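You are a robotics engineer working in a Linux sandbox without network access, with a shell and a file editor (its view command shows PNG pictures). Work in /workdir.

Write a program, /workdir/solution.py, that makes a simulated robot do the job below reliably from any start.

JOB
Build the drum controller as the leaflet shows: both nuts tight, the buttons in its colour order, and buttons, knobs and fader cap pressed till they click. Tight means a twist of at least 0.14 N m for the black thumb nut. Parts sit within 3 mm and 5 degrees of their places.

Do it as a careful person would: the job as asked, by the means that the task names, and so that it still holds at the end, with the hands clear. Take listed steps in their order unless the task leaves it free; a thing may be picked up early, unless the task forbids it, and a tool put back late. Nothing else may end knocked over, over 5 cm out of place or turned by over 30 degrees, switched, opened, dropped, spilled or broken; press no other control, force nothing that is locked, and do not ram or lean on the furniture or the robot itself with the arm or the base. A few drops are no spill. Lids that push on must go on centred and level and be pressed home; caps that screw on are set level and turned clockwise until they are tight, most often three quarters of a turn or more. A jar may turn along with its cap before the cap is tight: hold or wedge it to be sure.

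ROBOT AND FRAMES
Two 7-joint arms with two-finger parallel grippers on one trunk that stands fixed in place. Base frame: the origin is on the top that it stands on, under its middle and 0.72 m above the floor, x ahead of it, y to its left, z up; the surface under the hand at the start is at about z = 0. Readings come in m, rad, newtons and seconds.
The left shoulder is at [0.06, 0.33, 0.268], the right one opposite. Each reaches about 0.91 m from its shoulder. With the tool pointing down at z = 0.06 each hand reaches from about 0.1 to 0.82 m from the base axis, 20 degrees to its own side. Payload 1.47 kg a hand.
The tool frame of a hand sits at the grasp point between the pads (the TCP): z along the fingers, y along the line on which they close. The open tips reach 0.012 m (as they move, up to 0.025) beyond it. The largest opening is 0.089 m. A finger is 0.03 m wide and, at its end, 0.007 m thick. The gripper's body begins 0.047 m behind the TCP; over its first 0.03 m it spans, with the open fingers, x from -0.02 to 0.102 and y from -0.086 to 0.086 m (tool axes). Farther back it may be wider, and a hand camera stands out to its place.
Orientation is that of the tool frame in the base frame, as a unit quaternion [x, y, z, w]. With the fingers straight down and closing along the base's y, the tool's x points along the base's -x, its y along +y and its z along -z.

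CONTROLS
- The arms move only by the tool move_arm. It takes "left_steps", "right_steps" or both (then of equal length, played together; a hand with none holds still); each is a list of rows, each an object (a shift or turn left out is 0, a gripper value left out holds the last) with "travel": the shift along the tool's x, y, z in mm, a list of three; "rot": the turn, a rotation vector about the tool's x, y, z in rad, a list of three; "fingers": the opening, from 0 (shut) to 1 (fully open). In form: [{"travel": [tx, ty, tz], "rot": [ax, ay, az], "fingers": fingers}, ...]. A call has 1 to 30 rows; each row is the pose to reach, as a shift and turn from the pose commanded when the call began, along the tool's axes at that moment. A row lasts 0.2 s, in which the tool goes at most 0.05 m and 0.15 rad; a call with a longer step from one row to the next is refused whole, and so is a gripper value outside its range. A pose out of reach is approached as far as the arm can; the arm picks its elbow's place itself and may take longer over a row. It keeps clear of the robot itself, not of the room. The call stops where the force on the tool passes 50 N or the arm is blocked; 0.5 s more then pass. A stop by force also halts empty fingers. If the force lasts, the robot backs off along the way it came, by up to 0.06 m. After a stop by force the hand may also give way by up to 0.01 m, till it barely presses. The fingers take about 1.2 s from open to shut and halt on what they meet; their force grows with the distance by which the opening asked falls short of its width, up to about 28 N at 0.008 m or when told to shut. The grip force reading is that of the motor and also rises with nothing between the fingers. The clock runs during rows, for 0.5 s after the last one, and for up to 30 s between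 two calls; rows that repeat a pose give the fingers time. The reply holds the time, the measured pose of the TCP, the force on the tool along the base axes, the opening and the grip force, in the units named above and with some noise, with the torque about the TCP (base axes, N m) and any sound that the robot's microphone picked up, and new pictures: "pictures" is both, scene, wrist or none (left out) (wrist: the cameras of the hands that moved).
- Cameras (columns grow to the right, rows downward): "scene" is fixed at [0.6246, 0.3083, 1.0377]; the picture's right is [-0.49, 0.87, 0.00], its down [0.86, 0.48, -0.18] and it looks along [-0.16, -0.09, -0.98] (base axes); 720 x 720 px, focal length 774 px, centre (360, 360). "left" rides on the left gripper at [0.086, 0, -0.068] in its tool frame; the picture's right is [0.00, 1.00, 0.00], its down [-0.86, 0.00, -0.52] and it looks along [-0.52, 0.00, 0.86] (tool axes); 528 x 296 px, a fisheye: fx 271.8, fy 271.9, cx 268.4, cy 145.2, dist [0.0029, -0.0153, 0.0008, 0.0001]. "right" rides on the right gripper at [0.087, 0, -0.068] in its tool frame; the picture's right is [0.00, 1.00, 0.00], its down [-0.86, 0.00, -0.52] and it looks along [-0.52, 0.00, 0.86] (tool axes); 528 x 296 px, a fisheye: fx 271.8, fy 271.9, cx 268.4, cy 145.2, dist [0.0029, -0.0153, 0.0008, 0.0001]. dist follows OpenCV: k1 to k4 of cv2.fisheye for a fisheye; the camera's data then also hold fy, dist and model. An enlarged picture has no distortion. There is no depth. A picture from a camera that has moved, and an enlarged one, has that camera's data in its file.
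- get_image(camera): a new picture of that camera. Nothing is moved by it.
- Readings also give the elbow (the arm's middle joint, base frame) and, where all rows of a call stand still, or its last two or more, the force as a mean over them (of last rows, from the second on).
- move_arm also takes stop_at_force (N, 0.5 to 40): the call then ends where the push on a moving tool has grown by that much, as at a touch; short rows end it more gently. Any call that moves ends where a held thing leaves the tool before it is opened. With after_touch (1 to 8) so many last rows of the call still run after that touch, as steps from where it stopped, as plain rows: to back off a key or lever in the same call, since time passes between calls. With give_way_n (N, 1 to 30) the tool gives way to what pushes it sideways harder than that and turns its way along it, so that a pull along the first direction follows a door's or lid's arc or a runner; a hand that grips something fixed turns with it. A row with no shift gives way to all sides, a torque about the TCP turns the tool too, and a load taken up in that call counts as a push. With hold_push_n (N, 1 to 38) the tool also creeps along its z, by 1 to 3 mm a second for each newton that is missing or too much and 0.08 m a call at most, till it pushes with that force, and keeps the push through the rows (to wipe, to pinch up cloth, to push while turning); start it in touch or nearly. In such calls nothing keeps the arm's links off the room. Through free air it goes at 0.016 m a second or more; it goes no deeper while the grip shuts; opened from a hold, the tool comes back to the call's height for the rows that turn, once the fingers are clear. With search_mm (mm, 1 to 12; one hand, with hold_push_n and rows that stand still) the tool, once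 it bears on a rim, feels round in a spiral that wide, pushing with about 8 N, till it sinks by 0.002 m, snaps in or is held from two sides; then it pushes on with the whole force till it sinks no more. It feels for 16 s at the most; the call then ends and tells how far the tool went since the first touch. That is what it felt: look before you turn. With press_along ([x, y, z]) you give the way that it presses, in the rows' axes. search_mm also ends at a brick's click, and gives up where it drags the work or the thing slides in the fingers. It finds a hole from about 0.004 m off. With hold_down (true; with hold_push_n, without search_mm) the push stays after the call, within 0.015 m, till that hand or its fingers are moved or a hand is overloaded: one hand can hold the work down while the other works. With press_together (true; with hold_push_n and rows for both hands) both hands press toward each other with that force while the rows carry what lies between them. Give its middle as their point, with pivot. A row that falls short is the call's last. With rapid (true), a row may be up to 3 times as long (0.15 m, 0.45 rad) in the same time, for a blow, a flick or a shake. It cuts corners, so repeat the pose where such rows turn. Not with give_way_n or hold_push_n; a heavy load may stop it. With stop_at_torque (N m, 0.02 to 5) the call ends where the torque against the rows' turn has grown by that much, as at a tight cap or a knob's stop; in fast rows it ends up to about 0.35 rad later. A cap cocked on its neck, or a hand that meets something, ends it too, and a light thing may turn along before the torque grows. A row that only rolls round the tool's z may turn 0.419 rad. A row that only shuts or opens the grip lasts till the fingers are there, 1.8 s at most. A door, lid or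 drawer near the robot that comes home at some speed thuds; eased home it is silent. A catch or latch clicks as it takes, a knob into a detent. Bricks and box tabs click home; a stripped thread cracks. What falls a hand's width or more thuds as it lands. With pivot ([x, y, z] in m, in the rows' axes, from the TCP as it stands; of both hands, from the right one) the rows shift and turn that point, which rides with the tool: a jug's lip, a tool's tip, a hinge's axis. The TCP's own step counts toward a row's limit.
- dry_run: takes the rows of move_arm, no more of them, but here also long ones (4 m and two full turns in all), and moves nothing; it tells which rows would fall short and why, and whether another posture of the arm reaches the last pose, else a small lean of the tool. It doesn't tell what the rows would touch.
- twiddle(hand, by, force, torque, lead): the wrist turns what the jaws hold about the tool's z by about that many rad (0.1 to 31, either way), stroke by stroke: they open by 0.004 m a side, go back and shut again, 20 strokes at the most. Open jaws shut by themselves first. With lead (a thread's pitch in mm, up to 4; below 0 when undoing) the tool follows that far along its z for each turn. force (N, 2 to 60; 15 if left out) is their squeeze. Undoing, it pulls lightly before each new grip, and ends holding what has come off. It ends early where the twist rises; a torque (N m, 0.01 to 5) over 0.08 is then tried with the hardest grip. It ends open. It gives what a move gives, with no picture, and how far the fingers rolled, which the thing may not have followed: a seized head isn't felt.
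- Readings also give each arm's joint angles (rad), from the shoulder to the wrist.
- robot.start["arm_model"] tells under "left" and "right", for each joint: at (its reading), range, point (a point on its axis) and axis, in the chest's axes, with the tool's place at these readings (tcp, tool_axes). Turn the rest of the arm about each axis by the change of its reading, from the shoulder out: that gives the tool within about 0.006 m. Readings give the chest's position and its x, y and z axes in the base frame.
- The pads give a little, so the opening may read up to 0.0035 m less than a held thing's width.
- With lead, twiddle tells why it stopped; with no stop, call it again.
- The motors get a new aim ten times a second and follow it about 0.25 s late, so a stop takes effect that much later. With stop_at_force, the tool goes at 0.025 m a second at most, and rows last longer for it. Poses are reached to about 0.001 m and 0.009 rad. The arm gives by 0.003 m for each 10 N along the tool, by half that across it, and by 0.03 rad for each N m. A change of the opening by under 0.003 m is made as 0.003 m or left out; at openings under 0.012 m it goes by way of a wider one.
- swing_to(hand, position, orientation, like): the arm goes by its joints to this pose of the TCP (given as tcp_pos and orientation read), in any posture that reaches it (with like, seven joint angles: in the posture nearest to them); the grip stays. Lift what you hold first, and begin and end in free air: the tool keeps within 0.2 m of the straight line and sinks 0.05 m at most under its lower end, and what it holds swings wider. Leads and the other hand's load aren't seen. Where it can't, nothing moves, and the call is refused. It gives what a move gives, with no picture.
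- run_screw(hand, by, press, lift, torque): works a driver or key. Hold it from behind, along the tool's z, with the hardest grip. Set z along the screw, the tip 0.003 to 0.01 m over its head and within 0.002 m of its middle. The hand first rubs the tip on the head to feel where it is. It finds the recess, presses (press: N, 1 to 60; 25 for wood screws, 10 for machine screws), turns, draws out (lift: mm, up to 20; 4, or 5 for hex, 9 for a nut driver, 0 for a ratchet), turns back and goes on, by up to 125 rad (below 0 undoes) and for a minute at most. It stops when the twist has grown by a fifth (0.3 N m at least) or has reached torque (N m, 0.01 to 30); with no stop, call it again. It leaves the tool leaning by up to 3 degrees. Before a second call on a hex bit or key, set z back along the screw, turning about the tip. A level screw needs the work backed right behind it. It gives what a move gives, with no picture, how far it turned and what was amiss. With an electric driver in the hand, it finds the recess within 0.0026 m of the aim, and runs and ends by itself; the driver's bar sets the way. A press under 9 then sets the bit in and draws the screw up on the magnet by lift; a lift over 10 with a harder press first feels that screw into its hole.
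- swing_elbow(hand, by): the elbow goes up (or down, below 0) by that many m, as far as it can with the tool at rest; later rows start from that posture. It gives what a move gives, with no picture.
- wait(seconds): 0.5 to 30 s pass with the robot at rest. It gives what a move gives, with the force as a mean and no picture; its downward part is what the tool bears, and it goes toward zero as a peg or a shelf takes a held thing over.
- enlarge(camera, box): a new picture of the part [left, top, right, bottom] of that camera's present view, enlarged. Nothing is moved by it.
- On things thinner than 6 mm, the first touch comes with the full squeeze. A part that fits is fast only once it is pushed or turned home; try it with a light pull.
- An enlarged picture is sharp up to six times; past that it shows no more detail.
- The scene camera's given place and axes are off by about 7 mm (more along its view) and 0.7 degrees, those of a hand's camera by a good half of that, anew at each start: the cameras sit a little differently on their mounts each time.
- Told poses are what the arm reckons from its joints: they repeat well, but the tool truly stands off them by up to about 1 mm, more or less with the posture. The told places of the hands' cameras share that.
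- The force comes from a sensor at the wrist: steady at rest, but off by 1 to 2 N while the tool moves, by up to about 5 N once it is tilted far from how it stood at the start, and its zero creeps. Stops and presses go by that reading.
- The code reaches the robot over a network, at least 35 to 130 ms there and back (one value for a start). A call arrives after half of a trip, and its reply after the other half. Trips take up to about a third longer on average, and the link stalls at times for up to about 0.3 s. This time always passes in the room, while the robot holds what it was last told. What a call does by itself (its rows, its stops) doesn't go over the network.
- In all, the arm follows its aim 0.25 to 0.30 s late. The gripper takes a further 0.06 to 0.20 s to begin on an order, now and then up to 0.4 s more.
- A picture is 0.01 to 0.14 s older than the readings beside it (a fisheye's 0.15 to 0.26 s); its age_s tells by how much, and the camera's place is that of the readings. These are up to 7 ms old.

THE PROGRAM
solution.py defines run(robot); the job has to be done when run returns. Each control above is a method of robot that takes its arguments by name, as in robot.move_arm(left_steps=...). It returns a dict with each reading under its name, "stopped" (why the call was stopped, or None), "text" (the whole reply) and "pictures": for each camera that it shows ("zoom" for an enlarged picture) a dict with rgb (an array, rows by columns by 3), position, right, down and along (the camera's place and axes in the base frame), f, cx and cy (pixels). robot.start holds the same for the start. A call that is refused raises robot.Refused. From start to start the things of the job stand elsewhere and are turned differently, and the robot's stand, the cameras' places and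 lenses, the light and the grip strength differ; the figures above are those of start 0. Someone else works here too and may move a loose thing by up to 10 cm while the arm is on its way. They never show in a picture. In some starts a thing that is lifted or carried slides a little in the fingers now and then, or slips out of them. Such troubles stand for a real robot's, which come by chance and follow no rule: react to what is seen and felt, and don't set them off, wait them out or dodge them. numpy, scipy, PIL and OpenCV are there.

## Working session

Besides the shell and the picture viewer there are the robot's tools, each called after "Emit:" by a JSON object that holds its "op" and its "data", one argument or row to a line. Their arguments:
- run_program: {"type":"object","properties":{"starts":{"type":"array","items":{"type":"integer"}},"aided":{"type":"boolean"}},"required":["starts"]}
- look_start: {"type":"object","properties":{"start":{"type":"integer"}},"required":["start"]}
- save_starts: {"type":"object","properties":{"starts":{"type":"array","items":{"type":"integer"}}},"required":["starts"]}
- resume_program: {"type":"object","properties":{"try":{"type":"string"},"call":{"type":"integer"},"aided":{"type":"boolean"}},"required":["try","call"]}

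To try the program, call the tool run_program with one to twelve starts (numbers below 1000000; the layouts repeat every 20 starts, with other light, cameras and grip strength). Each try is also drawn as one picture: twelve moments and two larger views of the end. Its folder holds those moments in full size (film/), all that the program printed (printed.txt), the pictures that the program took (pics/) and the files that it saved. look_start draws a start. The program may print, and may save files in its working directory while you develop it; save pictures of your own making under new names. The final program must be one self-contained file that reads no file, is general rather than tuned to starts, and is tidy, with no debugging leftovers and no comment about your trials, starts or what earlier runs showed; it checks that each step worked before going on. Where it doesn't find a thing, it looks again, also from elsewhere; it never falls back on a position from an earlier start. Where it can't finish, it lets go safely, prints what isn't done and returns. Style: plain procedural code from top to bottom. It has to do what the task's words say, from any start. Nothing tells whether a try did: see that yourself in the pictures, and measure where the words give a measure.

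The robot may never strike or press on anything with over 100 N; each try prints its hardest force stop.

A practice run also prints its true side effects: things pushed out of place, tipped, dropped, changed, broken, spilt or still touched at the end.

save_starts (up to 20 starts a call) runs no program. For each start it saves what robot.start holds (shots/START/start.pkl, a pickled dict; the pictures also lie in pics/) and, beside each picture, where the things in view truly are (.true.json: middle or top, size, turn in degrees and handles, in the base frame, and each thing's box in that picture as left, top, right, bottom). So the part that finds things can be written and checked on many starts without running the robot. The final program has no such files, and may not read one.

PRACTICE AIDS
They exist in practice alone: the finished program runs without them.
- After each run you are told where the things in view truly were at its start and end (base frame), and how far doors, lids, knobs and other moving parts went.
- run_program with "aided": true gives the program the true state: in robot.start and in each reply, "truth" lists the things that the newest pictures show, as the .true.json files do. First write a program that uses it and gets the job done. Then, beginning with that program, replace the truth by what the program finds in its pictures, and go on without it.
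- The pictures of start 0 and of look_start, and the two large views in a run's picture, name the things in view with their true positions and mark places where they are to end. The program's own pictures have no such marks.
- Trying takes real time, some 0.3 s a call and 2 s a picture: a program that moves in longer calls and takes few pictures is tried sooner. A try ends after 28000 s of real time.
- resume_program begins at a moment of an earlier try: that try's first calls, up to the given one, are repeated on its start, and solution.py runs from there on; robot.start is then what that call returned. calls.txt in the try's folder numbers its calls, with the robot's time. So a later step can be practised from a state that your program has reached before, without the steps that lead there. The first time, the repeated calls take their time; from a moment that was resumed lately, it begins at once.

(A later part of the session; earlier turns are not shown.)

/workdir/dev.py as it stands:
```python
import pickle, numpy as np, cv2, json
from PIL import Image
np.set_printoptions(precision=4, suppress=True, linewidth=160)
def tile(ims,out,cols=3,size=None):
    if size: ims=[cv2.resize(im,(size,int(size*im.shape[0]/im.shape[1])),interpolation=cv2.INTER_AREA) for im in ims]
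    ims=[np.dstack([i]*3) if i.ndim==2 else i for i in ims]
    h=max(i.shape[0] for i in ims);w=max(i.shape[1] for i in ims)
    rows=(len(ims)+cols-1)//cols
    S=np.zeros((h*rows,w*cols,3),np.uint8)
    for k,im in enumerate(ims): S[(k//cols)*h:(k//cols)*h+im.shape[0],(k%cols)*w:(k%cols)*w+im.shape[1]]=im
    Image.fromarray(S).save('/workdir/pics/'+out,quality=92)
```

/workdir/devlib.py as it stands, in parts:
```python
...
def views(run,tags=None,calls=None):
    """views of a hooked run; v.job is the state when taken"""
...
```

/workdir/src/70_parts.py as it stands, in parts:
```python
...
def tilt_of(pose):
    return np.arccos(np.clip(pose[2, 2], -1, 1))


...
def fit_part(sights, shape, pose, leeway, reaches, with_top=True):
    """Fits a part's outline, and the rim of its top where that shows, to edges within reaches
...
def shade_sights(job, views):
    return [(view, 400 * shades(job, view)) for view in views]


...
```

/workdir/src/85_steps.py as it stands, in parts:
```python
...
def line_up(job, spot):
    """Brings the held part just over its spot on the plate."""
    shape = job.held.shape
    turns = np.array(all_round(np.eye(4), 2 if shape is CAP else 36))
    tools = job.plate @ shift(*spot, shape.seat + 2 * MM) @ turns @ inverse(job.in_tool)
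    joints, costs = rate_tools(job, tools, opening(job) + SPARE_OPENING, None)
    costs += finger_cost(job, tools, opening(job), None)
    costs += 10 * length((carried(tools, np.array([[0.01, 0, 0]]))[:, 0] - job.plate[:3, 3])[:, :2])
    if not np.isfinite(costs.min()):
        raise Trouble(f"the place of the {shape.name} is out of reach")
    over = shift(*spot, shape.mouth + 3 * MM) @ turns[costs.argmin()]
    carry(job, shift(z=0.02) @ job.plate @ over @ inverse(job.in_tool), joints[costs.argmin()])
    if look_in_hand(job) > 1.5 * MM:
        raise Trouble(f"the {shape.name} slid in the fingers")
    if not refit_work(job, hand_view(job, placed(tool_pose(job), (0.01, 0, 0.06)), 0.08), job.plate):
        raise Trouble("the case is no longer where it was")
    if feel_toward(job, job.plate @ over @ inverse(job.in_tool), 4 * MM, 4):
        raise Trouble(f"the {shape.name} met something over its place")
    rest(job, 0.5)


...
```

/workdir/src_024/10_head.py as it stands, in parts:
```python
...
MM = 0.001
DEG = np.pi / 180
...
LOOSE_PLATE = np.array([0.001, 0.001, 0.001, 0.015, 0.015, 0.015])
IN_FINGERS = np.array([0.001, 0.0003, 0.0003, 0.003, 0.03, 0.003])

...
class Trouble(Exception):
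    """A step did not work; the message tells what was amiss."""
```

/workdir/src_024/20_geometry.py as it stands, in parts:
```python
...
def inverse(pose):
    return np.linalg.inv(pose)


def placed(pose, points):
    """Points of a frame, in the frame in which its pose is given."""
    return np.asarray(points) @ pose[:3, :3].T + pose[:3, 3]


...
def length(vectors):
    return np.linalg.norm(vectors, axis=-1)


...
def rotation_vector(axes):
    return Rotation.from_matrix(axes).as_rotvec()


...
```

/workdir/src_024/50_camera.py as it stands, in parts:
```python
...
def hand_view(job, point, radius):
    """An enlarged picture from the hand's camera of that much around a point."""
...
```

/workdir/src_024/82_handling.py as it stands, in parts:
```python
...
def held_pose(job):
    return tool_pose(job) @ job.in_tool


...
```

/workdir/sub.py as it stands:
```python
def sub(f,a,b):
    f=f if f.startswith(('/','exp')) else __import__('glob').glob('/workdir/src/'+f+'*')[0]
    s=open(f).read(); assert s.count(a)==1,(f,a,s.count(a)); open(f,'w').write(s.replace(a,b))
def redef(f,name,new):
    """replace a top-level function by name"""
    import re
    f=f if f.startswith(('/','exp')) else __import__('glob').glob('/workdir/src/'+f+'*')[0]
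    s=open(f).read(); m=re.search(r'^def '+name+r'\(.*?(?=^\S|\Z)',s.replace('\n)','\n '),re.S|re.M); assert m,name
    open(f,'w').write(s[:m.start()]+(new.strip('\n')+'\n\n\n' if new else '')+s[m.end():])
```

```bash
cd /workdir
cat > exp/g5.py <<'E'
from devlib import *
import re
Z=np.array([0.0003,0.0003,0.003,0.003,0.03,0.003]); B=np.array([0.002,0.0003,0.003,0.003,0.03,0.003])
n=0; res=[]
for pat in ('018*','019*','024*','026*'):
  for v in views(pat,('look_in_hand',)):
    job=v.job; part=job.held
    if part is None or not v.truth: continue
    mid=placed(v.tool@job.in_tool,part.shape.middle)
    L=[t for t in v.truth if t.get('size',[1])[0]<0.05 and length(np.array(t['centre'])-mid)<0.02]
    if not L: continue
    t=L[0]; true=(np.array(t['centre'])-mid)@v.tool[:3,:3]*1e3
    v.pose=job.mount@job.correction; S=shade_sights(job,[v]); o=[]
    for lw,re_ in ((IN_FINGERS,(2,1.5,1,0.7)),(Z,(3,3,2,1.5,1,0.7)),(B,(3,3,2,1.5,1,0.7))):
        p=fit_part(S,part.shape,job.in_tool,lw,re_); d=(placed(p,part.shape.middle)-placed(job.in_tool,part.shape.middle))*1e3
        o.append([d[0],d[2],rotation_vector(p[:3,:3]@job.in_tool[:3,:3].T)[1]/DEG])
    o=np.array(o); res.append((v.tool[2,3]>0.07,part.shape.name,true,o))
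    if abs(true[2])>1.0 or abs(true[0])>1.3 or np.abs(o[:,:2]).max()>1.2 or t['tilt']>2: print(v.run,v.call,'%.0f'%(v.tool[2,3]*1e3),part.colour,part.shape.name,'true',true.round(1),t['tilt'],'old',o[0].round(1),'z',o[1].round(1),'both',o[2].round(1))
print(len(res),sum(r[0] for r in res))
E
PYTHONWARNINGS=ignore timeout 570 python3 -c "exec(open('exp/g5.py').read())"
```

```text
018_start40 394 118 red button true [ 0.4  0.5 -0.3] 0 old [ 0.3  0.  -0.5] z [ 0.1  0.2 -0.6] both [ 1.4 -0.8  0.1]
018_start40 418 118 red button true [ 1.2 -0.6 -0.3] 1 old [ 0.1 -0.  -1. ] z [ 0.1 -0.1 -1. ] both [ 1.6 -1.2 -0.2]
018_start40 561 109 black fader cap true [-0.6  0.4  1.5] 1 old [ 0.8  0.1 -1.7] z [ 0.1  0.9 -1.8] both [ 0.7  0.2 -2.1]
018_start41 378 119 white button true [0.4 0.4 0.2] 0 old [ 0.3 -0.1  0.3] z [ 0.2 -0.   0.1] both [ 1.4 -1.   0.7]
018_start41 523 119 white button true [0.2 0.4 0.3] 0 old [ 0.2 -0.1  0.3] z [ 0.2 -0.   0.2] both [ 1.2 -0.9  0.7]
018_start43 514 118 green button true [ 0.3 -0.4 -0.1] 0 old [-0.2 -0.2 -0.6] z [ 0.2 -0.5 -0.5] both [ 1.1 -1.2 -0.2]
018_start43 633 118 red button true [-0.  -0.1  0.3] 0 old [-0.4 -0.2 -0.8] z [ 0.2 -0.7 -0.6] both [ 1.2 -1.5 -0.1]
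018_start43 659 118 red button true [0.6 0.3 0.2] 0 old [ 0.2 -0.1 -0.9] z [ 0.3 -0.2 -0.9] both [ 1.9 -1.6 -0. ]
018_start46 285 117 blue button true [ 0.4 -0.9 -0. ] 0 old [1.2 0.1 0. ] z [ 0.3  1.  -0.1] both [1.  0.3 0.1]
018_start46 637 109 black fader cap true [ 0.4 -0.5  1.1] 1 old [ 1.3  0.2 -0.2] z [0.  1.6 0.4] both [-0.1  1.7  0.4]
018_start48 476 119 red button true [0.3 0.5 0.6] 0 old [ 0.5 -0.  -0.2] z [ 0.2  0.2 -0.5] both [ 1.7 -1.1  0.5]
018_start48 523 119 red button true [ 0.4 -0.2  0.4] 0 old [ 0.2 -0.1 -0.5] z [ 0.2 -0.1 -0.6] both [ 1.8 -1.5  0.4]
018_start49 254 119 blue button true [-0.2  0.2  0.3] 0 old [-0.2 -0.1 -0.1] z [ 0.3 -0.8 -0.6] both [ 1.7 -2.6 -0.9]
018_start49 282 118 green button true [0.5 0.2 0.2] 0 old [-0.1 -0.1 -0.1] z [ 0.2 -0.5 -0.4] both [ 2.4 -3.3 -1. ]
018_start49 336 119 white button true [ 0.6 -0.8  0.3] 0 old [-0.3 -0.2  0.1] z [ 0.2 -0.6  0.2] both [ 1.4 -1.6  0.8]
018_start49 382 118 red button true [0.5 0.5 0.1] 0 old [-0.7 -0.2 -0.9] z [ 0.2 -0.9 -0.6] both [ 1.8 -2.3  0.3]
018_start49 433 118 red button true [ 0.4  0.4 -0.1] 0 old [-0.4 -0.2 -1.2] z [ 0.2 -0.7 -1.1] both [ 2.3 -2.5  0.2]
018_start49 505 119 white button true [ 1.1 -0.4  0. ] 0 old [ 0.1 -0.1  0.1] z [ 0.3 -0.3  0. ] both [ 1.8 -1.6  0.9]
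019_start42 186 38 black thumb nut true [ 0.3 -0.4 -0. ] 0 old [ 0.7 -0.  -1.1] z [ 0.2  0.6 -4. ] both [ 2.4 -1.5 -2.5]
019_start42 287 118 blue button true [-0.8  0.1 -0.2] 0 old [-0.2 -0.  -0.6] z [ 0.1 -0.4 -0.7] both [ 1.2 -1.5 -0.1]
019_start42 329 55 green button true [0.1 0.1 0.3] 0 old [0.9 0.2 0.3] z [0.1 1.3 0.8] both [0.2 1.2 0.8]
019_start42 379 117 green button true [-1.  -0.1 -0.6] 0 old [-0.2 -0.1 -0.4] z [ 0.2 -0.6 -0.7] both [ 1.3 -1.8 -0.4]
019_start42 527 55 white button true [0.2 0.  0.3] 0 old [1.2 0.  0.6] z [0.3 0.8 0.1] both [ 1.4 -0.3  0.5]
019_start45 263 38 black thumb nut true [-0.5  0.4 -0. ] 0 old [-0.  -0.1 -1.1] z [ 0.1 -0.1 -1.9] both [ 2.8 -2.1 -1.9]
019_start45 267 109 black thumb nut true [-0.9 -0.2 -0.3] 1 old [-0.1  0.1  0.9] z [-0.2  0.2  0.9] both [-1.2  1.1 -0. ]
019_start45 661 111 orange knob true [-0.8 -0.2  0.5] 0 old [-0.3  0.2 -0.1] z [-0.3  0.2 -0.1] both [-1.4  1.1 -0.6]
019_start45 689 109 black fader cap true [-1.2  1.   0.5] 1 old [-0.   0.1 -0.9] z [-0.1  0.2 -1.3] both [-1.2  1.2 -1. ]
019_start50 200 38 black thumb nut true [-0.4  0.1 -0. ] 0 old [-0.5 -0.2 -3.5] z [ 0.3 -0.9 -3.7] both [ 2.8 -3.2 -1.7]
019_start50 205 110 black thumb nut true [ 0.7 -0.5  0.2] 3 old [-0.2  0.   1.7] z [-0.  -0.1  2.2] both [-0.2  0.   2. ]
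019_start50 250 39 black thumb nut true [-0.   0.4 -0. ] 0 old [-0.3 -0.2 -3. ] z [ 0.2 -0.6 -3.8] both [ 3.5 -3.5 -1.7]
019_start50 255 111 black thumb nut true [ 1.1 -0.7 -0.4] 3 old [-0.1  0.1  1.8] z [-0.1  0.1  2. ] both [-0.2  0.2  1.7]
019_start50 469 118 red button true [-0.6  0.5 -0.2] 1 old [-0.1 -0.1 -0.8] z [ 0.2 -0.4 -0.9] both [ 1.3 -1.3 -0.2]
019_start50 521 118 red button true [-0.7 -0.3 -0.2] 1 old [-0.1 -0.1 -0.9] z [ 0.2 -0.4 -0.9] both [ 1.3 -1.3 -0.2]
019_start50 657 38 orange knob true [-0.3 -0.5 -0.4] 0 old [-0.5 -0.3 -0.5] z [ 0.2 -1.  -0.2] both [ 0.6 -1.4  0. ]
019_start50 708 38 orange knob true [-0.1 -0.6 -0.5] 0 old [-0.5 -0.3 -0.4] z [ 0.2 -1.  -0.1] both [ 0.5 -1.3  0.1]
019_start51 688 38 black thumb nut true [ 1.3  1.1 -0. ] 0 old [ 0.8  0.1 -0.8] z [ 0.1  0.7 -2.5] both [ 0.5  0.3 -1.6]
019_start51 694 109 black thumb nut true [-1.4  1.3 -0.9] 1 old [-0.1  0.   0.1] z [-0.1  0.1  0.2] both [-0.6  0.6 -0.2]
019_start51 742 55 green button true [1.8 0.6 0.3] 0 old [1.  0.2 0.3] z [0.2 1.  0.2] both [0.5 0.7 0.3]
019_start51 792 118 green button true [-1.4  2.  -0.6] 0 old [-0.   0.1  0.1] z [-0.1  0.1  0.1] both [-0.3  0.3  0.1]
019_start51 821 118 white button true [-1.4  1.1 -0.9] 1 old [ 0.1 -0.   0.1] z [0.  0.  0.1] both [ 0.1 -0.1  0.1]
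019_start51 842 55 red button true [1.5 0.3 0.3] 0 old [0.7 0.2 0.1] z [0.1 0.8 0.3] both [0.2 0.7 0.3]
019_start51 891 56 red button true [1.6 0.6 0.3] 0 old [1.1 0.2 0. ] z [ 0.3  0.8 -0.3] both [1.1 0.3 0. ]
019_start51 934 56 yellow button true [1.5 1.2 0.3] 0 old [0.9 0.1 0.2] z [0.3 0.7 0. ] both [0.9 0.2 0.2]
019_start51 938 118 yellow button true [0.2 1.5 1.8] 1 old [2.  0.2 0.2] z [0.1 2.8 1.5] both [0.3 2.7 1.6]
019_start51 1061 112 orange knob true [ 1.6 -0.2 -0.8] 1 old [-0.1 -0.1 -1.2] z [ 0.1 -0.2 -1.2] both [ 0.2 -0.3 -1.1]
019_start51 1101 38 orange knob true [ 1.4  0.1 -0.5] 0 old [ 0.9  0.2 -0.1] z [ 0.2  0.8 -0.6] both [ 0.7  0.4 -0.3]
019_start51 1148 37 black fader cap true [ 0.8  0.7 -0.5] 0 old [ 0.9  0.2 -0.2] z [-0.   1.2 -2.7] both [-0.3  1.4 -2.6]
019_start51 1153 110 black fader cap true [-2.   0.5 -0.9] 1 old [-0.1  0.1 -0.7] z [-0.1  0.1 -0.7] both [-1.2  1.2 -0.3]
019_start53 504 118 red button true [0.5 0.4 0.7] 0 old [-0.2 -0.1 -0.9] z [ 0.1 -0.4 -0.9] both [ 1.3 -1.3 -0.1]
019_start53 749 37 black fader cap true [-0.3  0.  -0.5] 0 old [-0.9 -0.  -0.9] z [-0.2 -0.8 -1.4] both [-1.3  0.3 -0.9]
019_start54 182 38 black thumb nut true [ 0.9 -0.2 -0. ] 0 old [ 0.3 -0.  -1.7] z [ 0.1  0.2 -4. ] both [ 2.9 -2.3 -2.3]
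019_start54 232 38 black thumb nut true [ 1.  -0.5 -0. ] 0 old [ 0.6 -0.  -1.6] z [ 0.2  0.4 -4.2] both [ 2.1 -1.3 -2.8]
019_start54 283 55 blue button true [ 1.7 -0.1  0.3] 0 old [1.2 0.1 0.2] z [ 0.3  0.9 -0.3] both [1.3 0.1 0.2]
019_start54 507 56 yellow button true [0.9 0.8 0.3] 0 old [ 0.8 -0.1  0.6] z [0.3 0.3 0.3] both [ 1.3 -0.5  0.4]
019_start55 324 109 black thumb nut true [-0.7  0.5 -0.5] 0 old [-0.1  0.1  0.7] z [-0.2  0.3  0.7] both [-1.9  1.8 -0.5]
019_start55 370 110 black thumb nut true [-0.1  0.4 -0.3] 0 old [-0.2  0.1  0.8] z [-0.3  0.3  0.8] both [-2.3  2.2 -0.7]
019_start55 413 55 blue button true [-0.  -0.5  0.3] 0 old [ 0.5  0.2 -0.3] z [-0.2  1.  -0.1] both [-0.5  1.3 -0.1]
019_start55 418 117 blue button true [-1.8 -0.3 -0.6] 0 old [-0.3 -0.  -0.8] z [-0.  -0.4 -1. ] both [-0.2 -0.2 -1. ]
019_start55 465 56 green button true [-0.1 -0.7  0.3] 0 old [ 0.4  0.2 -0.2] z [-0.3  1.3  0.5] both [-0.8  1.8  0.4]
019_start55 470 117 green button true [-1.4 -1.  -0.4] 0 old [ 0.   0.1 -0.3] z [-0.   0.2 -0.3] both [ 1.5 -2.4 -1.8]
019_start55 513 55 green button true [-0.2 -0.   0.3] 0 old [0.6 0.2 0.1] z [-0.2  1.3  0.4] both [-0.7  1.7  0.4]
019_start55 568 55 red button true [-0.6 -0.1  0.3] 0 old [ 0.8  0.2 -0.1] z [-0.1  1.6  0.5] both [-0.4  1.8  0.5]
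019_start55 573 115 red button true [-2.2 -0.3 -0.4] 0 old [0.2 0.  0.3] z [0.  0.2 0.2] both [0.  0.1 0.2]
019_start55 613 55 red button true [-0.5 -0.6  0.3] 0 old [ 0.7  0.2 -0.2] z [-0.1  1.5  0.5] both [-0.4  1.8  0.5]
019_start55 619 115 red button true [-1.6 -1.   0.4] 0 old [0.3 0.  0.4] z [0.  0.3 0.3] both [0.3 0.1 0.4]
019_start55 667 55 yellow button true [ 0.  -0.6  0.3] 0 old [0.5 0.2 0.2] z [-0.1  1.1  0.5] both [-0.4  1.3  0.5]
019_start55 748 111 orange knob true [-1.   0.6 -0.2] 0 old [-0.5  0.2 -0.7] z [-0.4  0.3 -0.7] both [-1.9  1.7 -1.2]
019_start55 793 112 orange knob true [ 0.3  0.4 -0.7] 0 old [-0.4  0.2 -0.7] z [-0.4  0.3 -0.6] both [-1.7  1.5 -1.1]
019_start55 817 37 black fader cap true [ 0.4  0.2 -0.5] 0 old [ 0.6  0.2 -2.3] z [-0.1  1.  -2.2] both [-0.9  1.8 -2. ]
019_start55 822 108 black fader cap true [-0.1  0.4 -0.6] 2 old [-0.2  0.  -0.7] z [-0.1 -0.1 -0.5] both [-1.2  1.1 -0.2]
019_start57 210 38 black thumb nut true [-0.5 -0.1 -0. ] 0 old [-0.7 -0.2 -2.5] z [ 0.1 -0.8 -3.6] both [ 1.1 -1.7 -3. ]
019_start57 214 110 black thumb nut true [ 1.6 -0.1 -0.1] 3 old [-0.   0.   0.9] z [-0. -0.  1.] both [-0. -0.  1.]
019_start58 218 38 black thumb nut true [-0.3  0.3 -0. ] 0 old [ 0.1 -0.1 -1.5] z [ 0.1  0.  -3.8] both [ 2.2 -1.7 -2.7]
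019_start58 265 38 black thumb nut true [-0.4 -0.1 -0. ] 0 old [-0.1 -0.1 -2. ] z [ 0.1 -0.2 -3.5] both [ 2.4 -2.2 -2.1]
019_start58 270 110 black thumb nut true [-0.1 -0.2 -0.1] 3 old [-0.2  0.1  0.6] z [-0.2  0.2 -0. ] both [-1.4  1.3 -1.1]
019_start58 480 118 red button true [-0.   0.7 -0.4] 0 old [-0.1 -0.1 -0.4] z [ 0.1 -0.2 -0.3] both [ 1.2 -1.2  0.5]
019_start59 204 38 black thumb nut true [ 0.3  0.5 -0. ] 0 old [-0.2 -0.2 -2.2] z [ 0.2 -0.5 -2. ] both [ 1.1 -1.5 -1. ]
019_start59 250 38 black thumb nut true [ 0.7  0.3 -0. ] 0 old [ 0.  -0.1 -2. ] z [ 0.2 -0.3 -2.3] both [ 1.6 -1.7 -0.7]
019_start59 305 118 blue button true [-0.2  0.2  0. ] 1 old [ 0.1 -0.1 -0.4] z [ 0.2 -0.3 -0.6] both [ 1.5 -2.1 -1.3]
019_start59 432 118 red button true [-0.2  0.   0.1] 0 old [-0.2 -0.1 -1. ] z [ 0.1 -0.4 -1. ] both [ 1.4 -1.5 -0.1]
019_start59 471 56 red button true [ 0.5 -0.1  0.3] 0 old [-0.1 -0.2 -0.1] z [ 0.3 -0.7 -0.3] both [ 1.1 -1.5 -0. ]
019_start59 476 118 red button true [-0.  -0.3 -0.4] 0 old [-0.1 -0.1 -0.5] z [ 0.2 -0.4 -0.4] both [ 1.9 -1.9  0.6]
019_start59 621 38 orange knob true [-0.1  0.1 -0.5] 0 old [-0.3 -0.3 -0.9] z [ 0.3 -1.  -0.8] both [ 1.1 -1.8 -0.5]
019_start59 666 38 orange knob true [-0.1 -0.  -0.4] 0 old [-0.1 -0.2 -0.7] z [ 0.3 -0.7 -0.6] both [ 1.  -1.4 -0.3]
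024_start66 153 38 black thumb nut true [ 0.6  0.2 -0. ] 0 old [ 0.4 -0.1 -2.3] z [ 0.2  0.1 -4.1] both [ 3.4 -2.8 -1.8]
024_start69 127 38 black thumb nut true [ 0.3 -0.2 -0. ] 0 old [ 0.2 -0.  -1.6] z [ 0.1  0.1 -3.7] both [ 2.5 -2.1 -1.9]
024_start70 142 38 black thumb nut true [ 0.  -0.6 -0. ] 0 old [-0.3 -0.2 -3.5] z [ 0.3 -0.7 -3.8] both [ 2.2 -2.5 -2.1]
024_start70 147 110 black thumb nut true [-0.4 -0.1  0.6] 3 old [-0.2  0.   1.6] z [-0.1 -0.1  2. ] both [-0.4  0.2  1.6]
024_start71 202 118 green button true [-1.2 -0.4  3.8] 0 old [0.6 0.  0.2] z [ 0.2  4.  -0.3] both [1.  3.2 0.1]
024_start71 244 118 green button true [-1.3 -0.7 -0.3] 1 old [ 0.  -0.  -0.1] z [ 0.1 -0.1 -0.1] both [ 0.6 -0.5  0.3]
026_start65 82 118 green button true [0.8 0.3 2.6] 0 old [ 1.8  0.2 -1.2] z [ 0.2  2.2 -0.5] both [ 0.5  1.8 -0.4]
026_start65 114 117 green button true [0.3 0.7 2.4] 0 old [ 1.9  0.1 -1.2] z [ 0.1  2.5 -0.2] both [ 3.2 -1.6 -2. ]
353 212
```

```bash
cd /workdir && cat > /tmp/e1.py <<'E'
from sub import *
sub('10','IN_FINGERS = np.array([0.001, 0.0003, 0.0003, 0.003, 0.03, 0.003])','''JUST_TAKEN = np.array([0.001, 0.0003, 0.0003, 0.003, 0.03, 0.003])
CARRIED = np.array([0.0003, 0.0003, 0.003, 0.003, 0.03, 0.003])''')
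redef('82','look_in_hand','''
def look_in_hand(job, leeway, reaches):
    """Measures how the held part sits between the fingers."""
    part, before = job.held, job.in_tool
    view = hand_view(job, placed(held_pose(job), part.shape.middle), 0.035)
    view.pose = job.mount @ job.correction
    job.in_tool = fit_part(shade_sights(job, [view]), part.shape, before, leeway, reaches)
    part.pose = held_pose(job)
    change = inverse(before) @ job.in_tool
    if length(change[:3, 3]) > 5 * MM or tilt_of(change) > 6 * DEG:
        raise Trouble(f"the {part.shape.name} slid in the fingers")
''')
sub('82','            look_in_hand(job)\n','            look_in_hand(job, JUST_TAKEN, (2, 1.5, 1, 0.7))\n')
sub('85','''    if look_in_hand(job) > 1.5 * MM:
        raise Trouble(f"the {shape.name} slid in the fingers")
''','''    look_in_hand(job, CARRIED, (3, 3, 2, 1.5, 1, 0.7))
''')
E
python3 -c "exec(open('/tmp/e1.py').read())"; awk 'length>100{print FILENAME":"FNR}' src/*.py | tr '\n' ' '; cat lint.py
```

```text
src/10_head.py:64 src/30_arm.py:101 src/35_world.py:2 src/35_world.py:6 src/35_world.py:36 src/35_world.py:43 src/35_world.py:49 src/40_motion.py:100 src/50_camera.py:82 src/50_camera.py:121 src/50_camera.py:189 src/55_colour.py:27 src/55_colour.py:30 src/60_assembly.py:67 src/60_assembly.py:128 src/60_assembly.py:129 src/60_assembly.py:143 src/60_assembly.py:163 src/60_assembly.py:219 src/60_assembly.py:228 src/70_parts.py:11 src/70_parts.py:37 src/70_parts.py:49 src/70_parts.py:54 src/70_parts.py:66 src/70_parts.py:93 src/70_parts.py:100 src/70_parts.py:113 src/70_parts.py:148 src/70_parts.py:159 src/70_parts.py:230 src/70_parts.py:244 src/70_parts.py:252 src/70_parts.py:267 src/70_parts.py:283 src/70_parts.py:312 src/70_parts.py:313 src/75_grasp.py:26 src/75_grasp.py:27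 src/75_grasp.py:58 src/75_grasp.py:60 src/75_grasp.py:64 src/75_grasp.py:68 src/75_grasp.py:82 src/75_grasp.py:83 src/75_grasp.py:116 src/75_grasp.py:120 src/75_grasp.py:140 src/75_grasp.py:153 src/80_stock.py:9 src/80_stock.py:42 src/80_stock.py:43 src/80_stock.py:88 src/80_stock.py:104 src/80_stock.py:114 src/80_stock.py:119 src/80_stock.py:121 src/80_stock.py:131 src/80_stock.py:151 src/82_handling.py:47 src/82_handling.py:64 src/82_handling.py:80 src/85_steps.py:83 src/85_steps.py:121 src/85_steps.py:130 src/85_steps.py:161 src/90_run.py:7 src/90_run.py:13 src/90_run.py:14 src/90_run.py:84 import ast,builtins,sys,glob
src=''.join(open(f).read() for f in sorted(glob.glob('/workdir/src/*.py'))); t=ast.parse(src)
top=set(dir(builtins))
for n in t.body:
    if isinstance(n,(ast.FunctionDef,ast.ClassDef)): top.add(n.name)
    elif isinstance(n,(ast.Import,ast.ImportFrom)): top|={a.asname or a.name for a in n.names}
    elif isinstance(n,ast.Assign): top|={x.id for a in n.targets for x in ast.walk(a) if isinstance(x,ast.Name)}
used={x.id for x in ast.walk(t) if isinstance(x,ast.Name) and isinstance(x.ctx,ast.Load)}
print('unused:',top-set(dir(builtins))-used-{'run'})
defs={n.name:n for n in t.body if isinstance(n,ast.FunctionDef)}
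for n in defs.values():
    loc={x.id for x in ast.walk(n) if isinstance(x,ast.Name) and isinstance(x.ctx,ast.Store)}|{x.arg for x in ast.walk(n) if isinstance(x,ast.arg)}|{x.name for x in ast.walk(n) if isinstance(x,ast.FunctionDef) and x is not n}
    ld={x.id for x in ast.walk(n) if isinstance(x,ast.Name) and isinstance(x.ctx,ast.Load)}
    if ld-loc-top: print(n.name,'undefined',ld-loc-top)
    if loc-ld-{'_'}: print(n.name,'unused local',loc-ld-{'_'})
    if loc&set(defs): print(n.name,'shadows',loc&set(defs))
for c in ast.walk(t):
    if isinstance(c,ast.Call) and isinstance(c.func,ast.Name) and c.func.id in defs and not any(isinstance(a,ast.Starred) for a in c.args):
        a=defs[c.func.id].args; k=len(c.args)+len(c.keywords)
        if k<len(a.args)-len(a.defaults) or (len(c.args)>len(a.args) and not a.vararg): print('args',c.func.id,c.lineno)
print('lines',src.count('\n'),'long',sum(len(l)>100 for l in src.split('\n')))
```

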